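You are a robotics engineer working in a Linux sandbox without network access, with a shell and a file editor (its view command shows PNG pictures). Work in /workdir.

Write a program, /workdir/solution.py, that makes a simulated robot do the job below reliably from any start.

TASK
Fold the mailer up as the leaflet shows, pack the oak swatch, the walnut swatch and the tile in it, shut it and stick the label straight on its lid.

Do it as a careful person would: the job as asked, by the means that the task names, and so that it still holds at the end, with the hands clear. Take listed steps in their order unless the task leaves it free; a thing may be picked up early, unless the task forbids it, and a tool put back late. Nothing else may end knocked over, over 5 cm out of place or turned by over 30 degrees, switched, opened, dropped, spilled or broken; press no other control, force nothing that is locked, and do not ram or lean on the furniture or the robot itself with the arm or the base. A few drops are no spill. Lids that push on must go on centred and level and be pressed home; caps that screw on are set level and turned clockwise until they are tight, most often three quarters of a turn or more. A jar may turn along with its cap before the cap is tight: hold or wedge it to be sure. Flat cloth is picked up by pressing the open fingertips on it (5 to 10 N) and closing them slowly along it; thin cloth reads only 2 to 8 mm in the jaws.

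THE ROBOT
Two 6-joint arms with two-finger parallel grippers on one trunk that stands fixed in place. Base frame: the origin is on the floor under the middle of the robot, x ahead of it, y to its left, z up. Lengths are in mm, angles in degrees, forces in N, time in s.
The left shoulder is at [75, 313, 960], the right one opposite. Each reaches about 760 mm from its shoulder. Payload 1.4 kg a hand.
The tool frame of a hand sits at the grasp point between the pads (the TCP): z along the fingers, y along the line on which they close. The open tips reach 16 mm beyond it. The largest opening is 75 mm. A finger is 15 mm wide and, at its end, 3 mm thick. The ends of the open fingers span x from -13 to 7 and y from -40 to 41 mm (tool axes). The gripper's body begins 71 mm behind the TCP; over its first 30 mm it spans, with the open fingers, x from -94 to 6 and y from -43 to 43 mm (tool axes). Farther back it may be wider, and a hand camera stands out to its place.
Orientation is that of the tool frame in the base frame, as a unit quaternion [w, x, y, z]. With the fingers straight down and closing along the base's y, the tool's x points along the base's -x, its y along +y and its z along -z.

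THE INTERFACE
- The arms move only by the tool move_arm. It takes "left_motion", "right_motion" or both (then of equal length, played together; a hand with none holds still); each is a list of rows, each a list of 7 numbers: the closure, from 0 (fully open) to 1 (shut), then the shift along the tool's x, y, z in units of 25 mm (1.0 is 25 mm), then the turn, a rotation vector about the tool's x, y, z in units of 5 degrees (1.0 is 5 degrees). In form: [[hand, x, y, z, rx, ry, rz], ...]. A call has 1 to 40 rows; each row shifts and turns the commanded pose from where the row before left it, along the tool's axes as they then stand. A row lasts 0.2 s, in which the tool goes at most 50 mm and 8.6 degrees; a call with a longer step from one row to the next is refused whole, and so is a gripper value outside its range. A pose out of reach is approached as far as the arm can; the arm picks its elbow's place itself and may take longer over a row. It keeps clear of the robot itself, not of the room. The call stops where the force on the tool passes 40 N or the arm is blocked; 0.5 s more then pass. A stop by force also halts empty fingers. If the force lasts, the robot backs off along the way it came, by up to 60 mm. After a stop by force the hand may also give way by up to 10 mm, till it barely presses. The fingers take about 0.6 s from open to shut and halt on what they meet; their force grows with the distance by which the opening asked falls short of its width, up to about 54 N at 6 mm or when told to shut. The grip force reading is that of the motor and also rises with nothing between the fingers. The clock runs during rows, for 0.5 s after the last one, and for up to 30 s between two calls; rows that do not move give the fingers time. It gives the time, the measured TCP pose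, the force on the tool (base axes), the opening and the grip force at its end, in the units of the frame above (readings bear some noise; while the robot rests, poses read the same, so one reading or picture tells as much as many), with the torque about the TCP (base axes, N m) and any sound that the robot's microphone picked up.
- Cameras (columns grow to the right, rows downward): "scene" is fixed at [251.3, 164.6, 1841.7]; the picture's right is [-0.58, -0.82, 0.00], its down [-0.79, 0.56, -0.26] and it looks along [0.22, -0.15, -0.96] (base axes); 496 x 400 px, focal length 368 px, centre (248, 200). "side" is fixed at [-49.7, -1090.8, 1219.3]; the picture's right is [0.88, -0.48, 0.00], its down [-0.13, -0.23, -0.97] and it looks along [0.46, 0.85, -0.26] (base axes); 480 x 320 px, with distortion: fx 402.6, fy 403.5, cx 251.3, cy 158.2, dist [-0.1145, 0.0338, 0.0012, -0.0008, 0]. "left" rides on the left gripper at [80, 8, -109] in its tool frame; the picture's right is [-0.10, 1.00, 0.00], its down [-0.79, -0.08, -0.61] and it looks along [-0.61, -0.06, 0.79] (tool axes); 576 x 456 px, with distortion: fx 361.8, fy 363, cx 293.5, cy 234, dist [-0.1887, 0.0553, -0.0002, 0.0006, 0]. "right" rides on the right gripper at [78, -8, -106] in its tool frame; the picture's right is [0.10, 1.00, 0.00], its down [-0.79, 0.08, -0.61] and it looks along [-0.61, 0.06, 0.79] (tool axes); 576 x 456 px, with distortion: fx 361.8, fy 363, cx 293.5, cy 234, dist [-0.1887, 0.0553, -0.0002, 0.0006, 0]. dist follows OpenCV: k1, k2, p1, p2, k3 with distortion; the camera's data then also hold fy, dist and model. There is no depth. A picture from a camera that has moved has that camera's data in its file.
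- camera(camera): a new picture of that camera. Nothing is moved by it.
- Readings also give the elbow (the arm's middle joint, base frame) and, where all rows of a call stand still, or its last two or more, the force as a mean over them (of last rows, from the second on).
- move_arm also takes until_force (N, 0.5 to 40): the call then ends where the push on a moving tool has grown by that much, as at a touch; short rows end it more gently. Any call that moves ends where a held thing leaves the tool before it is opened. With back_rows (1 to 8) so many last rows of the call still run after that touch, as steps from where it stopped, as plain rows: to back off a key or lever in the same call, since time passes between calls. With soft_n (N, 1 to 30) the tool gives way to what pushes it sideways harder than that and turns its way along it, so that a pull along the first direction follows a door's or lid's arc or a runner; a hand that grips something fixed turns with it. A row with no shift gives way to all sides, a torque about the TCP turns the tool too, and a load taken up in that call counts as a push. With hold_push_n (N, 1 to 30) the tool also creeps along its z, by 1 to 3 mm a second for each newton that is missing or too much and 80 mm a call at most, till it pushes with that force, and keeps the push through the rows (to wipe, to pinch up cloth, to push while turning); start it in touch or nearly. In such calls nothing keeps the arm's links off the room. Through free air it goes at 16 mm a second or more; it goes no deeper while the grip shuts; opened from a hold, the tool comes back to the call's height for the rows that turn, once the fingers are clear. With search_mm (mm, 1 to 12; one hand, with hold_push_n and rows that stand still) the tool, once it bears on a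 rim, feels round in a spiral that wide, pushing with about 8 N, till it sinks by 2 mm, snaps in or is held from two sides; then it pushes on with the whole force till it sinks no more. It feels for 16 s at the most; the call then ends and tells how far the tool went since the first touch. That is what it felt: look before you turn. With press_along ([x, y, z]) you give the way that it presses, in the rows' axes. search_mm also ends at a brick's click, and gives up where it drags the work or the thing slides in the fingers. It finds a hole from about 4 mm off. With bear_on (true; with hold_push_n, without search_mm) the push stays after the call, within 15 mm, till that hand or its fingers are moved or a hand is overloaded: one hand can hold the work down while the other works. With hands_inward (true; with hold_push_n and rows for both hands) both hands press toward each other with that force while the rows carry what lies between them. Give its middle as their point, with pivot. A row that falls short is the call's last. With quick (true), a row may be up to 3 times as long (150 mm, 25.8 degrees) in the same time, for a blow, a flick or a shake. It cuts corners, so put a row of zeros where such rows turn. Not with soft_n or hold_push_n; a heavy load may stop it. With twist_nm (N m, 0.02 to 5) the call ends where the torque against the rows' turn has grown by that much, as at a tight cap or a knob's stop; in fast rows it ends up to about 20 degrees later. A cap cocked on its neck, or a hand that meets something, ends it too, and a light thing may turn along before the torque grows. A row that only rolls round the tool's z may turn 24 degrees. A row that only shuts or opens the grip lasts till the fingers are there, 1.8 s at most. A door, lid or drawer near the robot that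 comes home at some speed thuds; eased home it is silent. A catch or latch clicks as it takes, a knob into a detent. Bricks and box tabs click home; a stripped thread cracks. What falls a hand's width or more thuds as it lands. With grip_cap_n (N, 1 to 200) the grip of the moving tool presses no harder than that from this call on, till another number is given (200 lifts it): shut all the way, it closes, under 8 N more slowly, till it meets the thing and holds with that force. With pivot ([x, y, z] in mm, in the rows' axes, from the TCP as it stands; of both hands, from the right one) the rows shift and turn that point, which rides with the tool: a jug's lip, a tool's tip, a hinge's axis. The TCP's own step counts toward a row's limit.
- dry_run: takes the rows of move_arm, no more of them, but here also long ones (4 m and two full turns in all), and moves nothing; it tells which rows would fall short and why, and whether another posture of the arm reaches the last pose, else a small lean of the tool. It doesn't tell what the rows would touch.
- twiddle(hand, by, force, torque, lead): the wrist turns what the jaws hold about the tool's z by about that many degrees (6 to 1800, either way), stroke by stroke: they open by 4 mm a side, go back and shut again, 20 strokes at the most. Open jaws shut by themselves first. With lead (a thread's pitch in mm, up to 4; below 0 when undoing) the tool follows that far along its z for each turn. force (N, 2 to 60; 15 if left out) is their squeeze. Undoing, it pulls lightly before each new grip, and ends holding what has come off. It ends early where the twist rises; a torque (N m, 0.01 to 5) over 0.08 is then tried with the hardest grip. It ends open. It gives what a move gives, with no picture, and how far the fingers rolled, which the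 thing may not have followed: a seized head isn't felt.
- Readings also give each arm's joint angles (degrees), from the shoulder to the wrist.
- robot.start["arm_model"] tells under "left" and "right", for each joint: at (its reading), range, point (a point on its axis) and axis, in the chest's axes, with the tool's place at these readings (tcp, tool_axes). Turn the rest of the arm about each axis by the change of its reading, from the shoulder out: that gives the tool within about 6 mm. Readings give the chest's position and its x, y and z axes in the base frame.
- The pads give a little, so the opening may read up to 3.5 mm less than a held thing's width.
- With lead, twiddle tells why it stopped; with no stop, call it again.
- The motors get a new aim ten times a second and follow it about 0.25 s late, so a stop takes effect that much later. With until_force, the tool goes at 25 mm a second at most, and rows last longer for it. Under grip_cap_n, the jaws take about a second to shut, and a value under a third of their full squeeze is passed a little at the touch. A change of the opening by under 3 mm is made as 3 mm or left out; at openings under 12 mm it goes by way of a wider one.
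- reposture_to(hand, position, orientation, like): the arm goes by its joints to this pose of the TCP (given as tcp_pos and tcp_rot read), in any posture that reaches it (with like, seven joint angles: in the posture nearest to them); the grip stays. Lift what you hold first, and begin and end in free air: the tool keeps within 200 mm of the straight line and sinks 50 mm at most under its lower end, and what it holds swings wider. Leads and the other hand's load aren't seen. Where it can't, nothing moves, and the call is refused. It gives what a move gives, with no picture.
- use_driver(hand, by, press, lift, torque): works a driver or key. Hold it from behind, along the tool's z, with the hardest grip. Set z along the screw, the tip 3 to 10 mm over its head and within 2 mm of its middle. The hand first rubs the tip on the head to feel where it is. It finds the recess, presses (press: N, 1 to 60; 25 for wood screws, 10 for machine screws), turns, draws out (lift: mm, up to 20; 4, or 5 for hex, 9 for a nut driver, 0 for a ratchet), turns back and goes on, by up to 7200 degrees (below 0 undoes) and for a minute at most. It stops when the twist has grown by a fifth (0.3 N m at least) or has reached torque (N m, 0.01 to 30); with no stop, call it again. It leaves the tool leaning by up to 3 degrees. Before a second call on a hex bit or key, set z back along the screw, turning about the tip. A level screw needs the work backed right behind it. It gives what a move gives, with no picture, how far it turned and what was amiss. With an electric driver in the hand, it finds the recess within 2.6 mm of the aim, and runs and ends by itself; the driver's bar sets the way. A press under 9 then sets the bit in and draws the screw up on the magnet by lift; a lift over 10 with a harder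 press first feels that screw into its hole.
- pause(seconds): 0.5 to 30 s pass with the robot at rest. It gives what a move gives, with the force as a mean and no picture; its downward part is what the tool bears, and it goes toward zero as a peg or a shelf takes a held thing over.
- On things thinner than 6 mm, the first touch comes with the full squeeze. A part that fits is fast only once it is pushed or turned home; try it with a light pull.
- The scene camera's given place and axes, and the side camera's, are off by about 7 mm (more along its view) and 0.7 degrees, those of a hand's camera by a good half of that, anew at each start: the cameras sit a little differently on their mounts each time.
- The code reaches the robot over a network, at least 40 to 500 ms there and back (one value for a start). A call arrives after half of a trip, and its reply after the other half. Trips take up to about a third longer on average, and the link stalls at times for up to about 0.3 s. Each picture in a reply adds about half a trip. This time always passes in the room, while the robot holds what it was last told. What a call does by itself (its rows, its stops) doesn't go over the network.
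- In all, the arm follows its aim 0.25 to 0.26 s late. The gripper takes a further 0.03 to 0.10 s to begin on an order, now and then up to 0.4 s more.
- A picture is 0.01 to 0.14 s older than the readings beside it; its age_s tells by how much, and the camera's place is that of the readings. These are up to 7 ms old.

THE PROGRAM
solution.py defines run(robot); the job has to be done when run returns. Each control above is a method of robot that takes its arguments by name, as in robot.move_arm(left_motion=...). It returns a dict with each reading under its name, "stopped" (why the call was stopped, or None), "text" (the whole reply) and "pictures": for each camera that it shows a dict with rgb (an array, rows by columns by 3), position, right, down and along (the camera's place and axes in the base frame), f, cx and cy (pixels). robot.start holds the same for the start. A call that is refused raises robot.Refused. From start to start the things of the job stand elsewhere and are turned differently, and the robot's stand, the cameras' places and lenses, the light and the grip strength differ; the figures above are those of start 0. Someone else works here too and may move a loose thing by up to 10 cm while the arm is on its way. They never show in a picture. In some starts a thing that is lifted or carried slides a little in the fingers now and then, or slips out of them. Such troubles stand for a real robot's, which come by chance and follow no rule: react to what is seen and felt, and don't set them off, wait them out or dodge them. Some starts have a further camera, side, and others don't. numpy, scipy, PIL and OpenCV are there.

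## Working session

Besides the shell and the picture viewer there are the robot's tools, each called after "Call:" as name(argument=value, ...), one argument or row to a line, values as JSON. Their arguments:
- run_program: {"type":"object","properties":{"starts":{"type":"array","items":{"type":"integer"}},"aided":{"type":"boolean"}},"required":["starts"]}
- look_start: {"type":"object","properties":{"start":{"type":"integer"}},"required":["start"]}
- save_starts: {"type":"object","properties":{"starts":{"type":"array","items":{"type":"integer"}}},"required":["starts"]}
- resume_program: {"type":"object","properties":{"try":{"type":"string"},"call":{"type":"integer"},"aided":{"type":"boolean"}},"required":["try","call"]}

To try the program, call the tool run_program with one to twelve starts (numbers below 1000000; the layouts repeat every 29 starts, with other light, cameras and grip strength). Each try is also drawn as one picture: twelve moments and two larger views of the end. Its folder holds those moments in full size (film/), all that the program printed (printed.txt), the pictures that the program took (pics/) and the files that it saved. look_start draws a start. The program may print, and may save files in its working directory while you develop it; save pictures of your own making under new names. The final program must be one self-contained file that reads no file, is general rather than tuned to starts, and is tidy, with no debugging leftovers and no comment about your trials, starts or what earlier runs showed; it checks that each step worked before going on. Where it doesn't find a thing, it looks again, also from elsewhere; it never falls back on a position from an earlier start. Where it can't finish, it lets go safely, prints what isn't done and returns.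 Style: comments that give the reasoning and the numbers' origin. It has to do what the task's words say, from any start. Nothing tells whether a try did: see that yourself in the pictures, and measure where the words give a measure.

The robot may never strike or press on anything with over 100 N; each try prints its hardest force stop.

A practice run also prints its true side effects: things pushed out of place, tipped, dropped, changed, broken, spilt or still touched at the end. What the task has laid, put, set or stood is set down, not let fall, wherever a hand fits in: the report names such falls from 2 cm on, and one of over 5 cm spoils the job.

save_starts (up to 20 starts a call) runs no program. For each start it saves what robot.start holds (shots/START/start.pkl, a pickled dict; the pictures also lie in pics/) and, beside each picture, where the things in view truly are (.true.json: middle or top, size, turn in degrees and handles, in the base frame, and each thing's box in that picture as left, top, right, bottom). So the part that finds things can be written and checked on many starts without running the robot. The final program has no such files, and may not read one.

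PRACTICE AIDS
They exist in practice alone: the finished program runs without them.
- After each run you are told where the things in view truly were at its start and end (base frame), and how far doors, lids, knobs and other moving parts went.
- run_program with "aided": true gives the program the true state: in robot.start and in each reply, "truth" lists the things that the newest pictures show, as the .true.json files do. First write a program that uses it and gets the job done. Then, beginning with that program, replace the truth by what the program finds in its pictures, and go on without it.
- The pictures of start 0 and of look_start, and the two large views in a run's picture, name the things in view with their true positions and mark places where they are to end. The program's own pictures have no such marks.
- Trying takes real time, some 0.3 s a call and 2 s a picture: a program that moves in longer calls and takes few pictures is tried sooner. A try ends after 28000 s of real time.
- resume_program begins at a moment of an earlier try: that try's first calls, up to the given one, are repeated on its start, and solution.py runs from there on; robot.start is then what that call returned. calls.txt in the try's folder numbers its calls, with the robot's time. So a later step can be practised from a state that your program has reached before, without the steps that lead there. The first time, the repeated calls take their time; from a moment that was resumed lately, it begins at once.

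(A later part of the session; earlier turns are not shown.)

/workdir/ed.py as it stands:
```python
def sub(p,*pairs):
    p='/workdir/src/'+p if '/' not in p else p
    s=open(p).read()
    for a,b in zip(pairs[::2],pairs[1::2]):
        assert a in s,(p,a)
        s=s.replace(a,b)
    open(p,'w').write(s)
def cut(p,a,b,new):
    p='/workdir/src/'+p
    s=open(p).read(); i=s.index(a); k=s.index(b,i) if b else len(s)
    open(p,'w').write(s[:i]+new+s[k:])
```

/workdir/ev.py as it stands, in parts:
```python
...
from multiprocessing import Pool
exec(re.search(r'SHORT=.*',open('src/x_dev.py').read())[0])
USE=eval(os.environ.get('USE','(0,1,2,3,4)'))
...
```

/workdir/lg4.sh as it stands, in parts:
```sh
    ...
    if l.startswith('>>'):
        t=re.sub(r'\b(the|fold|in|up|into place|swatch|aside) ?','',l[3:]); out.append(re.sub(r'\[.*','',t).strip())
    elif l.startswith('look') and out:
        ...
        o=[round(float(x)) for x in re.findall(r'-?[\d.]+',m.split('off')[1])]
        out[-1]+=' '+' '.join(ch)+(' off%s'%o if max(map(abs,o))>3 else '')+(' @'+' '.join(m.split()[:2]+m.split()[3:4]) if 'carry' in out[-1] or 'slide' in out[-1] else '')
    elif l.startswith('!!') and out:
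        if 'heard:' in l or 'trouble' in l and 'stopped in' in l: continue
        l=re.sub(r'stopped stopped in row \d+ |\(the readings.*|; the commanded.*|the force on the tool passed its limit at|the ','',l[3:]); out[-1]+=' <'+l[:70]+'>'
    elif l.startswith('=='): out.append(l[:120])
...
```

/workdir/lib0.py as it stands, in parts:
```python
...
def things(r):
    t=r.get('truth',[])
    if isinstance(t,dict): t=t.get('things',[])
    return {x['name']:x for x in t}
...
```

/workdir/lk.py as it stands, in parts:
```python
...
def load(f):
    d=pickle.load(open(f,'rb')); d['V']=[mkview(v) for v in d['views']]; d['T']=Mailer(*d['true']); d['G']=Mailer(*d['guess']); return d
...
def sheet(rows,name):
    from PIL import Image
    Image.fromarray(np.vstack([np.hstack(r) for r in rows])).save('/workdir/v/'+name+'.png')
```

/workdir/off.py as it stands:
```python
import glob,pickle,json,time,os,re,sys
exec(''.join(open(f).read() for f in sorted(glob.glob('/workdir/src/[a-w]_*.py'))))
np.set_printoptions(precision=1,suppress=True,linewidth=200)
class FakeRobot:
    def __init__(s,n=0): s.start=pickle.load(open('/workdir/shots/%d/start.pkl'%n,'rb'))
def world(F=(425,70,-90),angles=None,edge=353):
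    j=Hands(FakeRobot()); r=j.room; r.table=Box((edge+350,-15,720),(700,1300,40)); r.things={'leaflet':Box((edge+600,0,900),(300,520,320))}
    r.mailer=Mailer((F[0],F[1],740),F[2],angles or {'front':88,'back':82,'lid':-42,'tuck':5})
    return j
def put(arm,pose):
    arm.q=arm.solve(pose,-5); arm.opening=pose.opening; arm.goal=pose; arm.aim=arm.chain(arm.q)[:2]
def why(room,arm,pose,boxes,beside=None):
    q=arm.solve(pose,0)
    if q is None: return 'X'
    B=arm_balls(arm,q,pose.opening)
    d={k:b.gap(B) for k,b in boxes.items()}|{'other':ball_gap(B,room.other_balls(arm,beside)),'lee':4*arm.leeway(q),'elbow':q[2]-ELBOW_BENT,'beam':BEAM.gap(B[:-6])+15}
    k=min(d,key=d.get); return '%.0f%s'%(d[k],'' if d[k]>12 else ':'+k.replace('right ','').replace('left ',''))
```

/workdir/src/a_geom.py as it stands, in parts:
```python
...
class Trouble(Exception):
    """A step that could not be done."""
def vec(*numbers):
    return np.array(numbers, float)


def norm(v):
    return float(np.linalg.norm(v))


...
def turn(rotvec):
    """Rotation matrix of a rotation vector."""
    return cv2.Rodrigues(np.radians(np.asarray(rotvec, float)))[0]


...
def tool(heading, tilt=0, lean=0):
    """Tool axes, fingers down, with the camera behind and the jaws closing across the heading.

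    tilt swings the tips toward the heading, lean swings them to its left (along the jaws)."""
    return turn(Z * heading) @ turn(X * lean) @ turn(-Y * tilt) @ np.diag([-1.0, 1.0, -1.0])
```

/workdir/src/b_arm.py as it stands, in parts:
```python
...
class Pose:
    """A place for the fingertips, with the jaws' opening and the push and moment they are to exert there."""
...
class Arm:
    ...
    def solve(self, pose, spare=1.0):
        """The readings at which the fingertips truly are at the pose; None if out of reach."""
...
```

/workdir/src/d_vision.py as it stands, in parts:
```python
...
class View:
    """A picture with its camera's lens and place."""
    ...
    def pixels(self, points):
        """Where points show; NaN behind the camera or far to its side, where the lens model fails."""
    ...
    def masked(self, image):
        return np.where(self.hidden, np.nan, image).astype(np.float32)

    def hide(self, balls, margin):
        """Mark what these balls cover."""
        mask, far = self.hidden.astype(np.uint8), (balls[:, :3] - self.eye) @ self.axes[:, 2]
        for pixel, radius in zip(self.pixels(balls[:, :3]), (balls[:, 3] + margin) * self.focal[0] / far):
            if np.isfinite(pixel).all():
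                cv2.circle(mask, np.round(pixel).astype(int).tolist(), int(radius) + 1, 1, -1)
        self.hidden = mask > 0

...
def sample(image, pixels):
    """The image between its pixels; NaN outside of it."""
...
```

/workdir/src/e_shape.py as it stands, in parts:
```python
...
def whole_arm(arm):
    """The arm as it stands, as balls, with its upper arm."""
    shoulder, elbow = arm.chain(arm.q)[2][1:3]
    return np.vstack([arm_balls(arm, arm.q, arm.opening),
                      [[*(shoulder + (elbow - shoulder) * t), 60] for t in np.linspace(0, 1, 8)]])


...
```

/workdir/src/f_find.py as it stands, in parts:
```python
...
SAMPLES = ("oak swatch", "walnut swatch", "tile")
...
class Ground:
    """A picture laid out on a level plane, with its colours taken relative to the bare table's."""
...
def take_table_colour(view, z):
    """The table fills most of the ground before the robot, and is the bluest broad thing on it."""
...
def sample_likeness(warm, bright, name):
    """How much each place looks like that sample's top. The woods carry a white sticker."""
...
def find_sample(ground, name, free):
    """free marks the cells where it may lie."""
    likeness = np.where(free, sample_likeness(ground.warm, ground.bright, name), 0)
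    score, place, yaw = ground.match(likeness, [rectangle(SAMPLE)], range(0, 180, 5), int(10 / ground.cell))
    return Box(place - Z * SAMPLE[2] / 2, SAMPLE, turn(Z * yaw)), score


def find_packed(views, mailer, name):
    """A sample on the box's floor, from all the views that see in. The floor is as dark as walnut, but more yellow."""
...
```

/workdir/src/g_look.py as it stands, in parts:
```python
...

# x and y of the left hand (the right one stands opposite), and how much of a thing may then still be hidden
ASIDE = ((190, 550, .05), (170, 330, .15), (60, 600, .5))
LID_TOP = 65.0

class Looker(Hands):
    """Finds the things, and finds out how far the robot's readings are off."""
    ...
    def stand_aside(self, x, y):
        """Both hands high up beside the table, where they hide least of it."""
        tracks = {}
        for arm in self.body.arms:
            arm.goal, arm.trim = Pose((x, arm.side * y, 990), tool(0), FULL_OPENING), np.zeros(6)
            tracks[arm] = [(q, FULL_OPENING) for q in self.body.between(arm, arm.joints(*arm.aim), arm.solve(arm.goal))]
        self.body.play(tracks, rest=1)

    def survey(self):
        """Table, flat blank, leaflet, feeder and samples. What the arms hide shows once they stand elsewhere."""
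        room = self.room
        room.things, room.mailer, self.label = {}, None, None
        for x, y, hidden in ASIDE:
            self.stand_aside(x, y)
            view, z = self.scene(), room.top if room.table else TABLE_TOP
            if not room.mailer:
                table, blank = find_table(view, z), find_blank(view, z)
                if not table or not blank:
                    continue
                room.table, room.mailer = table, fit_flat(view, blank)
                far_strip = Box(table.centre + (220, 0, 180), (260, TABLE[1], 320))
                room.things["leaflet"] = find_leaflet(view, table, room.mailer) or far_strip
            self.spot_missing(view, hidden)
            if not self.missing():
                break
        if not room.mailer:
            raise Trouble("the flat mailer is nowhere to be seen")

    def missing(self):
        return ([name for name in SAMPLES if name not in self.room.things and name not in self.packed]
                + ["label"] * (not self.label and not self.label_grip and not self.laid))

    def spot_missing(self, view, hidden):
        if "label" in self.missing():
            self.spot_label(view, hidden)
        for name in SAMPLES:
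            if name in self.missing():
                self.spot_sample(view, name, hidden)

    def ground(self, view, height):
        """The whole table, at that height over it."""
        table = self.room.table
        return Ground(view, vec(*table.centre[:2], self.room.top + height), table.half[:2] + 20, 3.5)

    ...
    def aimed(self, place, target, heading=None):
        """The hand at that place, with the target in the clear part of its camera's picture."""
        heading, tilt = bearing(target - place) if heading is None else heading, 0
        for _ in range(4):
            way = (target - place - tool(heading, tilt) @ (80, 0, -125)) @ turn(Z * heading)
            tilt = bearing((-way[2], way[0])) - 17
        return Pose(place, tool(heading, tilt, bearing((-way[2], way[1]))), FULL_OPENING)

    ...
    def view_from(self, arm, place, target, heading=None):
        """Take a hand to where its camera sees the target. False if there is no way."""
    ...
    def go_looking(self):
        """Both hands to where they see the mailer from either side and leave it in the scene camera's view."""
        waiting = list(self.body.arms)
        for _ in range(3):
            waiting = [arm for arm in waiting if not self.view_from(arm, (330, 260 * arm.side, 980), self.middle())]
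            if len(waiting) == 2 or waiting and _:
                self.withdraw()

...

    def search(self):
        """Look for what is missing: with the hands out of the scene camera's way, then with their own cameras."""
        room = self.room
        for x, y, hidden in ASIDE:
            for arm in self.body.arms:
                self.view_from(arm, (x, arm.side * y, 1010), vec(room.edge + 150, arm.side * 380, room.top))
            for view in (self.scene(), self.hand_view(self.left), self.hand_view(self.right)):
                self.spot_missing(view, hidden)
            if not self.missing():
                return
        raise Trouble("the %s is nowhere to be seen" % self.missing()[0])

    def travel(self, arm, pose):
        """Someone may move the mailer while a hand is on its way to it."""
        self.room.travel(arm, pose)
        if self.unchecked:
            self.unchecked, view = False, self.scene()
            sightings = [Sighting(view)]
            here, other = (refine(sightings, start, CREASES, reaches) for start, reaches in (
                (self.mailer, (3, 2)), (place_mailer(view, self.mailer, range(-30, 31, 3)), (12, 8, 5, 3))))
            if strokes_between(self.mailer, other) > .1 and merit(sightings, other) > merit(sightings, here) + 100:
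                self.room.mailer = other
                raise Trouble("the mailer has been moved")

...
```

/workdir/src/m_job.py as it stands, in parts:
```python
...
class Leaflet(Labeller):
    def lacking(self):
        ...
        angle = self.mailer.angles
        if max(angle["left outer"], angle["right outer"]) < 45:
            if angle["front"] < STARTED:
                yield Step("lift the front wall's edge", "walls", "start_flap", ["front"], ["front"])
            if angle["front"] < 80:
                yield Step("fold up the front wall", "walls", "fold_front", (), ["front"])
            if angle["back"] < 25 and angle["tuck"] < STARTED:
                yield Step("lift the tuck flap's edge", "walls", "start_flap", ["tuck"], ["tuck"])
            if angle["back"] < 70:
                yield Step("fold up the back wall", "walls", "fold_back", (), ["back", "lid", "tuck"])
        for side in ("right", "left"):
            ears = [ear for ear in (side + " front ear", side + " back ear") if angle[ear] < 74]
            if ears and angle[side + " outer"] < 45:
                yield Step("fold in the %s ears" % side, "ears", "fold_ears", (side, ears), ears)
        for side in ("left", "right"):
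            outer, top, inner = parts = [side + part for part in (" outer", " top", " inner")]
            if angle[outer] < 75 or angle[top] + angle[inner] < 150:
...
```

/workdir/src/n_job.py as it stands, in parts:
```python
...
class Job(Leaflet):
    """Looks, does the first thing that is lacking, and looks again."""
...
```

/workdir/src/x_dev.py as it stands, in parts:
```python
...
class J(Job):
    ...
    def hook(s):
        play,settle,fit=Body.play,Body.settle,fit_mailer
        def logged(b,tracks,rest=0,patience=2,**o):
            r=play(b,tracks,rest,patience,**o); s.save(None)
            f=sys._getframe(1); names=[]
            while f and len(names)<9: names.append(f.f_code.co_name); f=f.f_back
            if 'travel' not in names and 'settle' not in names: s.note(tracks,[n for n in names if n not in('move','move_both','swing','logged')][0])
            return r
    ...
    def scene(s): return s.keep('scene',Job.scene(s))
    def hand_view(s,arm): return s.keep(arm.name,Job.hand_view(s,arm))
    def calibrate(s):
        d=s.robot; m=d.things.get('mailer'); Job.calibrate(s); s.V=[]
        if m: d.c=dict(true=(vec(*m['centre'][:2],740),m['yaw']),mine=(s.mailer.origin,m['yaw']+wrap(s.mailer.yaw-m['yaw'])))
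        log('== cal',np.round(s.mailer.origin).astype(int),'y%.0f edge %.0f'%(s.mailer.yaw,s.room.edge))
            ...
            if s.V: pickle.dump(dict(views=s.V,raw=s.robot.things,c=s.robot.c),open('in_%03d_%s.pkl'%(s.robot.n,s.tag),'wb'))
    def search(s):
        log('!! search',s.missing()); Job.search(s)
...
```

Call:
run_program(
  starts=[1,7],
  aided=true,
)

```text
start 1: the program ran to its end; ended at 2109 s after 963 calls; force stops 6, the hardest at 40 N; side effects: none; picture: runs/070_start1/film.png
truly, at the start (base frame, mm): mailer middle [424.0, -99.0, 741.0], turned -68.0 degrees; oak swatch middle [461.0, 358.0, 748.0], turned -6.0 degrees; mailer inside top [427.0, -98.0, 743.0], turned -68.0 degrees; walnut swatch middle [573.0, 182.0, 748.0], turned -166.0 degrees; tile middle [471.0, 241.0, 748.0], turned 11.0 degrees; label middle [449.0, -402.0, 815.0], turned -83.0 degrees; mailer left inner wall middle [350.0, 80.0, 741.0], turned to 0.0 degrees (shut 90.0, open 0.0); mailer left wall top middle [363.0, 49.0, 741.0], turned to 0.0 degrees (shut 90.0, open 0.0); mailer front wall middle [343.0, -133.0, 741.0], turned to 0.0 degrees (shut 90.0, open 0.0); mailer left outer wall middle [376.0, 16.0, 741.0], turned to -0.0 degrees (shut 90.0, open 0.0); mailer left back ear middle [460.0, 40.0, 741.0], turned to 0.0 degrees (shut 90.0, open 0.0); mailer left front ear middle [300.0, -26.0, 741.0], turned to -0.0 degrees (shut 90.0, open 0.0); mailer right front ear middle [387.0, -238.0, 741.0], turned to -0.0 degrees (shut 90.0, open 0.0); mailer left lid wing middle [545.0, 65.0, 741.0], turned to 0.0 degrees (shut 90.0, open 0.0); mailer right outer wall middle [471.0, -215.0, 741.0], turned to -0.0 degrees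 (shut 90.0, open 0.0); mailer right wall top middle [485.0, -247.0, 741.0], turned to 0.0 degrees (shut 90.0, open 0.0)
truly, at the end (base frame, mm): mailer middle [401.0, 7.0, 741.0], turned -91.0 degrees; oak swatch middle [401.0, 60.0, 751.0], turned -2.0 degrees; mailer inside top [405.0, 6.0, 743.0], turned -91.0 degrees; walnut swatch middle [400.0, -34.0, 751.0], turned 177.0 degrees; tile middle [404.0, 12.0, 751.0], turned -3.0 degrees; label middle [407.0, -15.0, 804.0], turned -91.0 degrees; mailer left wall top middle [402.0, 97.0, 805.0], turned to 85.3 degrees (shut 90.0, open 0.0); mailer right wall top middle [399.0, -84.0, 805.0], turned to 83.8 degrees (shut 90.0, open 0.0); mailer left front ear middle [370.0, 97.0, 772.0], turned to 89.5 degrees (shut 90.0, open 0.0); mailer left outer wall middle [402.0, 100.0, 773.0], turned to 89.6 degrees (shut 90.0, open 0.0); mailer left lid wing middle [403.0, 88.0, 779.0], turned to 91.4 degrees (shut 90.0, open 0.0); mailer left inner wall middle [402.0, 93.0, 774.0], turned to 94.1 degrees (shut 90.0, open 0.0); mailer left back ear middle [433.0, 96.0, 771.0], turned to 89.5 degrees (shut 90.0, open 0.0); label feeder middle [496.0, -396.0, 777.0], turned -83.0 degrees; mailer right front ear middle [367.0, -83.0, 772.0], turned to 89.5 degrees (shut 90.0, open 0.0); mailer right outer wall middle [399.0, -87.0, 773.0], turned to 89.6 degrees (shut 90.0, open 0.0)
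truly, parts that move: mailer left inner wall turns from 90 (shut) to 0 (open) degrees: 0 at the start, -0.1 to 107.5 on the way, 94.1 at the end; mailer left wall top turns from 90 (shut) to 0 (open) degrees: 0 at the start, -0.4 to 98 on the way, 85.3 at the end; mailer front wall turns from 90 (shut) to 0 (open) degrees: 0 at the start, 0 to 142.3 on the way, 89.3 at the end; mailer left outer wall turns from 90 (shut) to 0 (open) degrees: -0 at the start, -5.2 to 90.4 on the way, 89.6 at the end; mailer left back ear turns from 90 (shut) to 0 (open) degrees: 0 at the start, -27.9 to 148.7 on the way, 89.5 at the end; mailer left front ear turns from 90 (shut) to 0 (open) degrees: -0 at the start, -16 to 148.5 on the way, 89.5 at the end; mailer right front ear turns from 90 (shut) to 0 (open) degrees: -0 at the start, -16 to 148.8 on the way, 89.5 at the end; mailer left lid wing turns from 90 (shut) to 0 (open) degrees: 0 at the start, -1.9 to 153.9 on the way, 91.4 at the end
Trying to fold up the back wall: the left hand was stopped: stopped in row 12 (left hand): the force on the tool passed its limit at 40 N (the readings are from after the stop); the commanded pose is now the measured one.

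start 7: the program crashed; ended at 4 s after 2 calls; force stops 0; side effects: none; picture: runs/070_start7/film.png
truly, at the start (base frame, mm): mailer middle [376.0, -58.0, 741.0], turned -121.0 degrees; oak swatch middle [353.0, 210.0, 748.0], turned 81.0 degrees; mailer inside top [379.0, -60.0, 743.0], turned -121.0 degrees; walnut swatch middle [332.0, 355.0, 748.0], turned -31.0 degrees; tile middle [530.0, 293.0, 748.0], turned 12.0 degrees; label middle [475.0, -475.0, 815.0], turned -83.0 degrees; mailer right outer wall middle [311.0, -165.0, 741.0], turned to -0.0 degrees (shut 90.0, open 0.0); mailer right front ear middle [242.0, -112.0, 741.0], turned to -0.0 degrees (shut 90.0, open 0.0); mailer right wall top middle [293.0, -195.0, 741.0], turned to 0.0 degrees (shut 90.0, open 0.0); mailer front wall middle [301.0, -13.0, 741.0], turned to 0.0 degrees (shut 90.0, open 0.0); mailer left front ear middle [361.0, 85.0, 741.0], turned to -0.0 degrees (shut 90.0, open 0.0); mailer right back ear middle [391.0, -201.0, 741.0], turned to 0.0 degrees (shut 90.0, open 0.0); mailer right inner wall middle [276.0, -224.0, 741.0], turned to 0.0 degrees (shut 90.0, open 0.0); mailer back wall middle [451.0, -104.0, 741.0], turned to -0.0 degrees (shut 90.0, open 0.0); mailer left inner wall middle [476.0, 108.0, 741.0], turned to 0.0 degrees (shut 90.0, open 0.0); mailer left wall top middle [458.0, 79.0, 741.0], turned to 0.0 degrees (shut 90.0, open 0.0)
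truly, at the end (base frame, mm): mailer middle [376.0, -58.0, 741.0], turned -121.0 degrees; oak swatch middle [353.0, 210.0, 748.0], turned 81.0 degrees; mailer inside top [379.0, -60.0, 743.0], turned -121.0 degrees; walnut swatch middle [332.0, 355.0, 748.0], turned -31.0 degrees; tile middle [530.0, 293.0, 748.0], turned 12.0 degrees; label middle [475.0, -475.0, 815.0], turned -83.0 degrees; label feeder middle [523.0, -469.0, 777.0], turned -83.0 degrees; mailer right inner wall middle [276.0, -224.0, 741.0], turned to 0.0 degrees (shut 90.0, open 0.0); mailer right wall top middle [293.0, -195.0, 741.0], turned to 0.0 degrees (shut 90.0, open 0.0)
truly, parts that move: mailer right outer wall turns from 90 (shut) to 0 (open) degrees: -0 at the start, -0 to -0 on the way, -0 at the end; mailer right front ear turns from 90 (shut) to 0 (open) degrees: -0 at the start, -0 to -0 on the way, -0 at the end; mailer right wall top turns from 90 (shut) to 0 (open) degrees: 0 at the start, 0 to 0 on the way, 0 at the end; mailer front wall turns from 90 (shut) to 0 (open) degrees: 0 at the start, 0 to 0 on the way, 0 at the end; mailer left front ear turns from 90 (shut) to 0 (open) degrees: -0 at the start, -0 to -0 on the way, -0 at the end; mailer right back ear turns from 90 (shut) to 0 (open) degrees: 0 at the start, 0 to 0 on the way, 0 at the end; mailer right inner wall turns from 90 (shut) to 0 (open) degrees: 0 at the start, 0 to 0 on the way, 0 at the end; mailer back wall turns from 90 (shut) to 0 (open) degrees: -0 at the start, -0 to -0 on the way, -0 at the end
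Traceback (most recent call last):
  File "solution.py", line 2860, in run
    def run(robot): finish(J(robot))
                    ~~~~~~^^^^^^^^^^
  File "solution.py", line 2855, in finish
    try: j.work(); log('== DONE')
         ~~~~~~^^
  File "solution.py", line 2720, in work
    self.get_bearings()
    ~~~~~~~~~~~~~~~~~^^
  File "solution.py", line 1649, in get_bearings
    self.survey()
    ~~~~~~~~~~~^^
  File "solution.py", line 1533, in survey
    self.stand_aside(x, y)
    ~~~~~~~~~~~~~~~~^^^^^^
  File "solution.py", line 1525, in stand_aside
    tracks[arm] = [(q, FULL_OPENING) for q in self.body.between(arm, arm.joints(*arm.aim), arm.solve(arm.goal))]
                                              ~~~~~~~~~~~~~~~~~^^^^^^^^^^^^^^^^^^^^^^^^^^^^^^^^^^^^^^^^^^^^^^^^
  File "solution.py", line 321, in between
    aims = [q0 + (q1 - q0) * i / count for i in range(count + 1)]
                  ~~~^~~~
TypeError: unsupported operand type(s) for -: 'NoneType' and 'float'
```

```bash
cd /workdir && ./lg4.sh 070 | head -3; cat > q1.py <<'E'
from off import *
j=Looker(FakeRobot(7)); V=View(j.robot.start['pictures']['scene'])
x,y=np.meshgrid(np.arange(240,720,20.),np.arange(120,620,20.)); P=np.stack([x,y,np.full_like(x,756)],-1)
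x,y=np.meshgrid(np.arange(270,680,20.),np.arange(-560,-160,20.)); Q=np.stack([x,y,np.full_like(x,815)],-1)
H={}
for c in [(190,550,990,0),(150,600,990,0),(60,600,990,0),(100,560,990,0),(-20,560,990,0),(40,540,950,0),(260,560,990,0),(300,120,990,0),(260,140,990,0),(330,100,1000,0),(400,620,990,0),(240,490,990,0)]:
    V.hidden[:]=False; ok=True
    for a in j.body.arms:
        p=Pose((c[0],c[1]*a.side,c[2]),tool(0),75); q=a.solve(p)
        if q is None: ok=False; break
        a.q=q; V.hide(whole_arm(a),18)
    if ok: H[c]=np.isnan(sample(V.masked(V.grey),V.pixels(P))); print(c,'left %.2f right %.2f'%(H[c].mean(),np.isnan(sample(V.masked(V.grey),V.pixels(Q))).mean()),'with first %.2f'%(H[c]&H[(190,550,990,0)]).mean(),q.round())
    else: print(c,'X')
E
python3 q1.py
```

```text
== 070_start1
== cal [421 -110 740] y293 edge 242  <pose[-17.8 0.7]0 oak[-4 17]-1 wal[-6 16]-5 til[-4 17]-1 lab[-7 16]0>; #58 set oak  <pose[-17.8 0.6]0 oak[-5 16]0 wal[-6 16]-5 til[-4 16]0 lab[-7 16]0>; #80 set walnut  <pose[-18.6 0.1]0 oak[-5 16]1 wal[-5 15]-1 til[-4 16]-1 lab[-7 16]0>; #100 set tile  <pose[-17.8 0.4]0 oak[-5 16]1 wal[-5 15]-1 til[-4 17]-1 lab[-7 16]0>; #119 slide blank to place  off[3, 4, -3] @408 -33 y322 <pose[-15.3 8.6]0 oak[-5 16]1 wal[-5 15]-1 til[-4 17]-1 lab[-7 16]0>; #135 slide blank to place  off[2, 13, 2] @396 32 y356 <pose[-6.9 16.5]-1 oak[-5 16]1 wal[-5 15]-1 til[-4 17]-1 lab[-7 16]0>; #150 lift front wall's edge F=16 <pose[-6.8 16.6]-1 oak[-5 16]1 wal[-5 15]-1 til[-4 17]-1 lab[-7 16]0>; #171 front wall <#183 (right hand):  40 N > <#184 (right hand):  40 N > <#199 (left hand):  40 N > F=84 RFe=-4 LFe=-4 off[2, 12, 2] <pose[-6.3 16.4]0 oak[-5 16]1 wal[-5 15]-1 til[-4 17]-1 lab[-7 16]0>; #217 lift tuck flap's edge tuck=17 <pose[-6.3 16.3]0 oak[-5 16]1 wal[-5 15]-1 til[-4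 17]-1 lab[-7 16]0>; #236 back wall <#246 (left hand):  40 N > <#247 (left hand):  40 N > <#248 (left hand):  40 N >  off[-4, 4, 4] <pose[-5.3 16.1]0 oak[-5 16]1 wal[-5 15]-1 til[-4 17]-1 lab[-7 16]0>; #263 back wall B=77 lid=-45 tuck=8 RBe=-6 LBe=-8 <pose[-4.2 16.4]0 oak[-5 16]0 wal[-5 15]-1 til[-4 17]-1 lab[-7 16]0 sha>; #293 carry mailer to place B=69 RBe=-10 off[-2, -6, 0] @382 16 y271 <pose[-17 -9.1]0 oak[-5 16]1 wal[-5 15]-1 til[-4 17]-1 lab[-7 16]0>; #311 carry mailer to place RBe=-7 off[1, 5, 0] @391 35 y360 <pose[-6 15.9]0 oak[-5 16]1 wal[-5 15]-1 til[-4 17]-1 lab[-7 16]0 share>; #330 back wall B=80 tuck=5 RBe=-13 LBe=-15 <pose[-5.2 15.7]0 oak[-5 16]0 wal[-5 15]-1 til[-4 17]-1 lab[-7 16]0>; #358 carry mailer to place B=74 lid=-48 tuck=10 off[0, -6, 0] @382 15 y271 <pose[-17.1 -7.6]0 oak[-5 16]1 wal[-5 15]-1 til[-4 17]-1 lab[-7 16]0>; #374 right ears B=81 RFe=88 RBe=89 LBe=-12 off[0, 8, 2] <pose[-16.3 -4.6]0 oak[-5 16]1 wal[-5 15]-1 til[-4 17]-1 lab[-7 16]0>; #414 left ears LFe=89 LBe=89 <pose[-17.1 -5 ]0 oak[-5 16]1 wal[-5 15]-1 til[-4 17]-1 lab[-7 16]0>; #454 roll left side wall <#479 (left hand): held thing left tool> F=87 B=91 tuck=7 Lo=90 Lt=90 Li=90 <pose[-17.1 -5.2]0 oak[-5 16]1 wal[-5 15]-1 til[-4 17]-1 lab[-7 16]0>; #507 carry mailer to place  off[-4, 0, 0] @389 19 y263 <pose[-15.4 -7.8]-1 oak[-5 16]1 wal[-5 15]-1 til[-4 17]-1 lab[-7 16]0>; #530 roll right side wall F=90 Ro=90 Rt=90 Ri=90 off[-4, -1, 0] <pose[-15.1 -8.4]0 oak[-5 16]1 wal[-5 15]-1 til[-4 17]-1 lab[-7 16]0>; #580 carry mailer to place  @387 15 y271 <pose[-16.7 -6.5]0 oak[-5 16]1 wal[-6 15]-1 til[-4 17]-1 lab[-7 16]0>; #606 pack oak  <pose[-16.3 -5.5]0 wal[-5 15]-1 til[-4 17]-1 lab[-7 16]0 o[-49 0]>; #643 pack walnut  <pose[-16.4 -7 ]0 til[-4 17]-1 lab[-7 16]0 w[45 5]>; #682 pack tile  <pose[-16.4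 -7.1]0 lab[-7 16]0 t[-1 5]>; #713 push samples together  <pose[-16.8 -6.7]0 lab[-7 16]0 o[-53 -2] w[43 -1] t[-3 5]>; #750 raise lid lid=-6 Rw=3 off[1, -5, -1] <pose[-15.5 -6.7]0 lab[-7 16]0>; #774 left wing Lw=93 off[1, 4, 0] <pose[-16.1 -5.9]0 lab[-7 16]0>; #807 right wing Rw=94 <pose[-16.7 -5.8]0 lab[-7 16]0>; #836 tuck flap tuck=81 <pose[-16.2 -5.7]0 lab[-7 16]0>; #869 shut lid <#879 (left hand): held thing left tool> lid=92 tuck=85 Rw=90 Lw=90 <pose[-16.1 -8 ]0 lab[-7 16]0>; #896 lay label on lid; == slip [-0.3 -6.8 0 ] -0.4  <pose[-17.6 -6.6]0 lab[-6 17]0 laid[21 7]-0.1>; #923 press label on  <pose[-16.2 -6.3]0 lab[-6 17]0 laid[21 6]-0.2>; == DONE; == calls 963 cpu 340
== 070_start7
(190, 550, 990, 0) left 0.38 right 0.00 with first 0.38 [-54.   8.  90.  82.  91. -54.]
(150, 600, 990, 0) left 0.38 right 0.00 with first 0.38 [-65.  13.  84.  83.  91. -65.]
(60, 600, 990, 0) left 0.38 right 0.00 with first 0.38 [-80.   7.  90.  82.  91. -80.]
(100, 560, 990, 0) left 0.38 right 0.00 with first 0.38 [-71.   1.  97.  82.  91. -71.]
(-20, 560, 990, 0) left 0.38 right 0.00 with first 0.38 [-96.  -2. 100.  82.  91. -96.]
(40, 540, 950, 0) left 0.38 right 0.00 with first 0.38 [-83.  -7. 113.  73.  91. -83.]
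(260, 560, 990, 0) left 0.38 right 0.00 with first 0.38 [-46.  20.  75.  85.  91. -46.]
(300, 120, 990, 0) left 0.57 right 0.35 with first 0.38 [32. 16. 81. 84. 89. 32.]
(260, 140, 990, 0) left 0.54 right 0.28 with first 0.38 [33.  6. 93. 82. 89. 33.]
(330, 100, 1000, 0) X
(400, 620, 990, 0) X
(240, 490, 990, 0) left 0.38 right 0.01 with first 0.38 [-40.   6.  92.  82.  91. -40.]Traceback (most recent call last):
  File "<stdin>", line 3, in <module>
FileNotFoundError: [Errno 2] No such file or directory: '/workdir/runs/070_start7/log.txt'
```

```bash
cd /workdir && cat > q1.py <<'E'
from lk import *
ims=[]
for n in (7,1,19):
    j=Looker(FakeRobot(n)); V=View(j.robot.start['pictures']['scene'])
    for a in j.body.arms: a.q=a.solve(Pose((190,550*a.side,990),tool(0),75)); V.hide(whole_arm(a),18)
    im=V.rgb.copy(); im[V.hidden]=im[V.hidden]//2+np.uint8([100,0,0]); 
    cv2.polylines(im,[np.round(V.pixels([(240,120,756),(720,120,756),(720,620,756),(240,620,756)])).astype(np.int32)],True,(0,255,0)); ims.append(im)
sheet([ims],'q1')
E
python3 q1.py; grep -n "def whole_arm" -A14 src/e_shape.py
```

```text
34:def whole_arm(arm):
35-    """The arm as it stands, as balls, with its upper arm."""
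36-    shoulder, elbow = arm.chain(arm.q)[2][1:3]
37-    return np.vstack([arm_balls(arm, arm.q, arm.opening),
38-                      [[*(shoulder + (elbow - shoulder) * t), 60] for t in np.linspace(0, 1, 8)]])
39-
40-
41-def ball_gap(a, b):
42-    """The least distance between two sets of balls."""
43-    square = (a[:, :3] ** 2).sum(1)[:, None] + (b[:, :3] ** 2).sum(1) - 2 * a[:, :3] @ b[:, :3].T
44-    return float((np.sqrt(np.maximum(square, 0)) - a[:, 3:] - b[:, 3]).min())
45-
46-
47-class Box:
48-    def __init__(self, centre, size, axes=np.eye(3)):
```

View /workdir/v/q1.png

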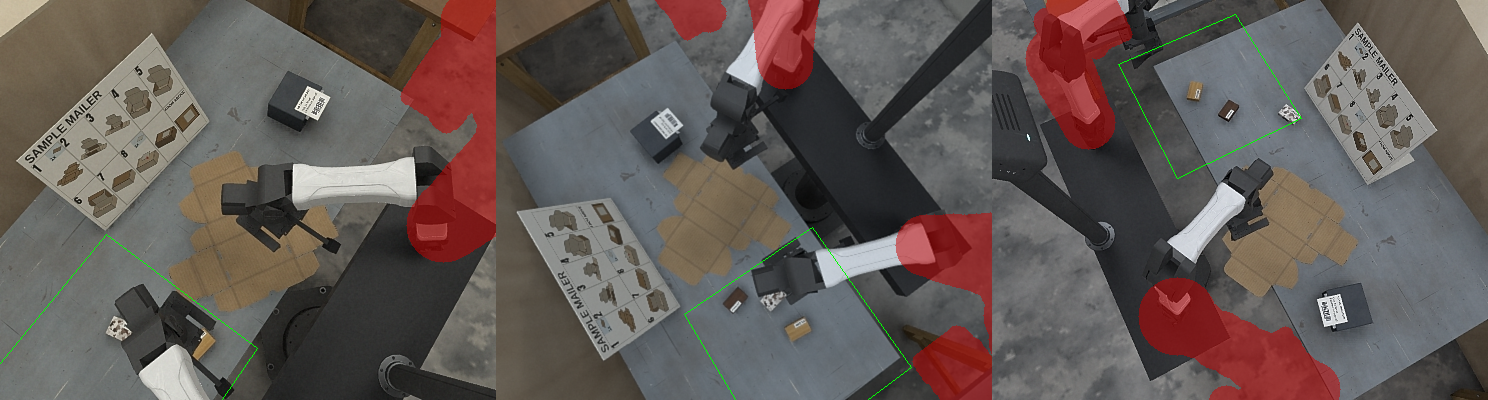

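```bash
cd /workdir && python3 - <<'E'
from ed import *
sub('g_look.py','''# x and y of the left hand (the right one stands opposite), and how much of a thing may then still be hidden
ASIDE = ((190, 550, .05), (170, 330, .15), (60, 600, .5))
''','''ASIDE = ((190, 550), (60, 600))     # x and y at which the left hand hides nothing; the right one stands opposite
''','''        for x, y, hidden in ASIDE:
            self.stand_aside(x, y)
''','''        for place in ASIDE:
            self.stand_aside(*place)
''','''            self.spot_missing(view, hidden)
            if not self.missing():
                break''','''            self.spot_missing(view, .4)
            if not self.missing():
                break''')
cut('g_look.py','    def search','    def travel','''    def search(self):
        """Look for what is missing: with the hands out of the scene camera's way, then with their own cameras."""
        room = self.room
        for arm in self.body.arms:
            self.view_from(arm, (ASIDE[0][0], arm.side * ASIDE[0][1], 990), vec(330, arm.side * 480, room.top))
        views = [self.scene()]
        self.spot_missing(views[0], .05)
        for y, x in product((450, 200, -200, -450), (room.edge + 70, room.edge + 200, room.edge + 350)):
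            arm = self.left if y > 0 else self.right
            if self.missing() and self.view_from(arm, (np.clip(x - 120, 290, 400), y, 980), vec(x, y, room.top), 0):
                views.append(self.hand_view(arm))
                self.spot_missing(views[-1], .05)
        for view in views:
            self.spot_missing(view, .5)
        self.go_looking()
        if self.missing():
            raise Trouble("the %s is nowhere to be seen" % self.missing()[0])

''')
sub('f_find.py','''    likeness = np.where(free, sample_likeness(ground.warm, ground.bright, name), 0)
''','''    likeness = np.where(free, sample_likeness(ground.warm, ground.bright, name), 0)
    if name == "tile":
        # Close over its dark flecks.
        closed = cv2.morphologyEx(np.nan_to_num(likeness), cv2.MORPH_CLOSE, np.ones((int(5 / ground.cell) * 2 + 1,) * 2))
        likeness = np.where(np.isnan(likeness), np.nan, closed)
''')
sub('m_job.py','if angle["back"] < 70:','if angle["back"] < 62:')
sub('x_dev.py','''    def calibrate(s):
        d=s.robot; m=d.things.get('mailer'); Job.calibrate(s); s.V=[]
''','''    def survey(s):
        d=s.robot; m=d.things.get('mailer'); Job.survey(s); s.V=[]
        if not s.calibrated: return
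''')
E
cat > q1.py <<'E'
from lk import *
S={k:[] for k in SAMPLES}
for f in sorted(glob.glob('runs/06[57]_*/pre_*.pkl')):
    d=pickle.load(open(f,'rb')); V=View(d['data']); V.eye,V.axes=d['eye'],d['axes']; V.hidden=np.unpackbits(d['hidden'])[:V.light.size].reshape(V.light.shape)>0; take_table_colour(V,740.)
    c,y=d['guess']; R=turn(Z*y); b,s=find_sample(Ground(V,c+Z*8,(80,80),2),d['name'],True)
    if d['name']=='tile': print('%.2f'%s,np.round((b.centre-c)@R)[:2].astype(int),end='; ')
j=Looker(FakeRobot(7)); print()
for e in (180,350):
  print(e,[''.join('ox'[j.left.solve(j.aimed(vec(np.clip(x-120,290,400),y,980),vec(x,y,740),0),spare=1) is None] for x in (e+70,e+200,e+350)) for y in (450,200)],j.left.solve(j.aimed(vec(190,550,990),vec(330,480,740))))
for n in range(49):
    j=Looker(FakeRobot(n)); j.picture=lambda c:j.robot.start['pictures'][c]; j.stand_aside=lambda *a:None
    T={x['name']:x for x in (lambda t:t.get('things',t) if isinstance(t,dict) else t)(json.load(open(glob.glob('shots/%d/pics/*scene*.true.json'%n)[0])))}
    try: j.survey()
    except Trouble: print(n,'none',end='; '); continue
    for k in SAMPLES:
        b=j.room.things.get(k)
        if b and k in T and norm((b.centre-T[k]['centre'])[:2])>30: print(n,k,'WRONG',end='; ')
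    if j.missing(): print(n,[k[:3]+'?'*(k in T) for k in j.missing()],end='; ')
E
python3 q1.py; echo; cat lg3.sh; ./lg3.sh 070_start1 178 186;  ./lg3.sh 070_start1 197 200; ./lg3.sh 070_start1 241 250
```

```text
0.55 [ -1 -51]; 0.63 [-4 -2]; 0.65 [ 2 -2]; 0.45 [0 0]; 0.61 [0 0]; 0.67 [ 4 -1]; 0.45 [-2  1]; 0.74 [-6  3]; 0.59 [-2  0]; 0.64 [0 0]; 0.65 [0 0]; 0.70 [0 0]; 
180 ['xoo', 'xoo'] [-67.3   3.4  94.   84.1  68.2 -94.1]
350 ['ooo', 'ooo'] [-67.3   3.4  94.   84.1  68.2 -94.1]
1 ['til?']; 2 ['oak?', 'wal?', 'til?']; 3 ['wal?']; 6 ['oak?', 'wal?']; 7 none; 11 ['oak?', 'wal?', 'til?']; 12 ['lab?']; 13 ['oak?']; 18 none; 22 none; 23 ['lab?']; 24 none; 26 none; 27 none; 28 none; 29 ['til?']; 32 ['wal?']; 33 tile WRONG; 33 ['wal?', 'lab?']; 35 none; 36 none; 37 ['wal?']; 39 none; 42 none; 44 none; 45 ['wal?']; 46 ['wal?', 'til?']; 47 ['oak?']; 48 ['oak?']; 
#!/bin/bash
# lg3.sh run from to : log lines between calls
python3 - "$@" <<'PY'
import re,sys,glob
d=sorted(glob.glob('/workdir/runs/'+sys.argv[1]+'*'),key=len)[0]; a,b=int(sys.argv[2]),int(sys.argv[3]); n=0; last={}; lm=None
for l in open(d+'/log.txt'):
    l=re.sub(r'-0([] ])',r'0\1',re.sub(r'\.( |\])',r'\1',re.sub(r' +',' ',re.sub(r'\[ +','[',l.rstrip()))))
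    m=re.search(r'#(\d+)',l); n=int(m.group(1)) if m else n
    if '|' in l:
        h,m=l.rsplit('|',1); A=dict(re.findall(r' (\w+)[=~](-?\d+)',h)); h=re.sub(r' \w+[=~]-?\d+','',h)
        ch=['%s=%s'%(k,A.get(k,'0')) for k in dict.fromkeys(list(A)+list(last)) if abs(int(A.get(k,0))-int(last.get(k,0)))>=2]
        for c in ch: k,v=c.split('='); last[k]=v
        l=h.strip()+' '+' '.join(ch)+(' |'+m if m!=lm else ''); lm=m
    if a<=n<=b and 'saved' not in l: print(l[:170])
PY
#178 approach r [24 -131 7] e[-3 0 3] F[0 0 1] o0 
#182 settled r [34 -130 5] e[7 1 1] F[0 -1 1] o0 
!! #183 stopped stopped in row 5 (right hand): the force on the tool passed its limit at 40 N (the readings are from after the stop); the commanded pose is now the measur
!! #184 stopped stopped in row 2 (right hand): the force on the tool passed its limit at 40 N (the readings are from after the stop); the commanded pose is now the measur
#185 carry_on l [1 22 7] e[-6 -5 0] F[-1 0 21] o0 r [39 -110 4] e[12 -3 1] F[-1 -4 4] o0 
#185 carry_on l [1 22 7] e[-6 -5 0] F[-1 0 21] o0 r [39 -110 4] e[12 -3 1] F[-1 -4 4] o0 
#185 fold_front r [39 -110 4] e[12 -3 1] F[-1 -4 4] o0 
#186 fold_front r [37 -97 28] e[17 -11 -8] F[1 -6 0] o0 F=42 | 406 28 741 y-4 t0
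#197 settled r [28 -26 29] e[1 -5 -2] F[0 -9 6] o0 F=140 RFe=-10 LFe=-10
#198 fold_front r [27 -24 29] e[0 -8 -1] F[-1 -11 8] o0 F=142 RFe=-14 LFe=-14
!! #199 stopped stopped in row 2 (left hand): the force on the tool passed its limit at 40 N (the readings are from after the stop); the commanded pose is now the measure
#241 press r [-1 -45 9] e[-1 5 4] F[-1 -1 21] o44  | 409 41 741 y-3 t0
#243 approach l [-3 283 35] e[-10 7 4] F[0 0 3] o70 
#245 settled l [6 277 31] e[0 0 0] F[-1 1 0] o70  | 409 42 741 y-3 t0
!! #246 stopped stopped in row 5 (left hand): the force on the tool passed its limit at 40 N (the readings are from after the stop); the commanded pose is now the measure
!! #247 stopped stopped in row 11 (left hand): the force on the tool passed its limit at 40 N (the readings are from after the stop); the commanded pose is now the measur
!! #248 stopped stopped in row 12 (left hand): the force on the tool passed its limit at 40 N (the readings are from after the stop); the commanded pose is now the measur
#248 carry_on l [20 206 35] e[0 0 0] F[0 1 0] o69 r [-1 -45 6] e[0 0 0] F[0 0 0] o44 B=2 lid=2 tuck=20 | 409 42 742 y-3 t0
#248 carry_on l [20 206 35] e[0 0 0] F[0 1 0] o69 r [-1 -45 6] e[0 0 0] F[0 0 0] o44 
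#248 fold_back l [20 206 35] e[0 0 0] F[0 1 0] o69 
!! trouble #248 the left hand was stopped: stopped in row 12 (left hand): the force on the tool passed its limit at 40 N (the readings are from after the stop); the comma
#249 withdraw l [21 206 37] e[0 -1 2] F[0 1 1] o74 
#250 withdraw l [1 244 84] e[-1 -3 -4] F[0 2 -2] o74 B=6 lid=4 | 407 46 743 y0 t1
```

```bash
cd /workdir && python3 - <<'E'
from ed import *
sub('g_look.py','np.clip(x - 120, 290, 400), y, 980), vec(x, y, room.top), 0)','np.clip(x - 120, 310, 400), y, 980), vec(x, y, room.top), 0)','(room.edge + 70, room.edge + 200, room.edge + 350)','np.linspace(max(room.edge + 70, 300), 660, 3)')
sub('b_arm.py','patience=2','patience=3')
sub('x_dev.py','patience=2','patience=3')
sub('./lg4.sh','''        l=re.sub(r'stopped stopped''','''        if 'force on the tool' in l and 'trouble' not in l: out[-1]+=' F'+re.search(r'#\\d+',l)[0][1:]+l.split('(')[1][0]; continue
        if 'held thing left' in l: continue
        l=re.sub(r'stopped stopped''',"if max(map(abs,o))>3","if max(map(abs,o))>7","'carry' in out[-1] or 'slide' in out[-1]","0","(the|fold|in|up|into place|swatch|aside) ?","(the|fold|in|up|into place|swatch|aside|wall|side|flap|mailer|blank|to place)\\b ?")
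E
python3 - <<'E'
from off import *
j=Looker(FakeRobot(7)); print([j.left.solve(j.aimed(vec(310,y,980),vec(300,y,740),0),spare=1) for y in (450,200)])
E
./mk.sh
```

```text
[None, None]
```

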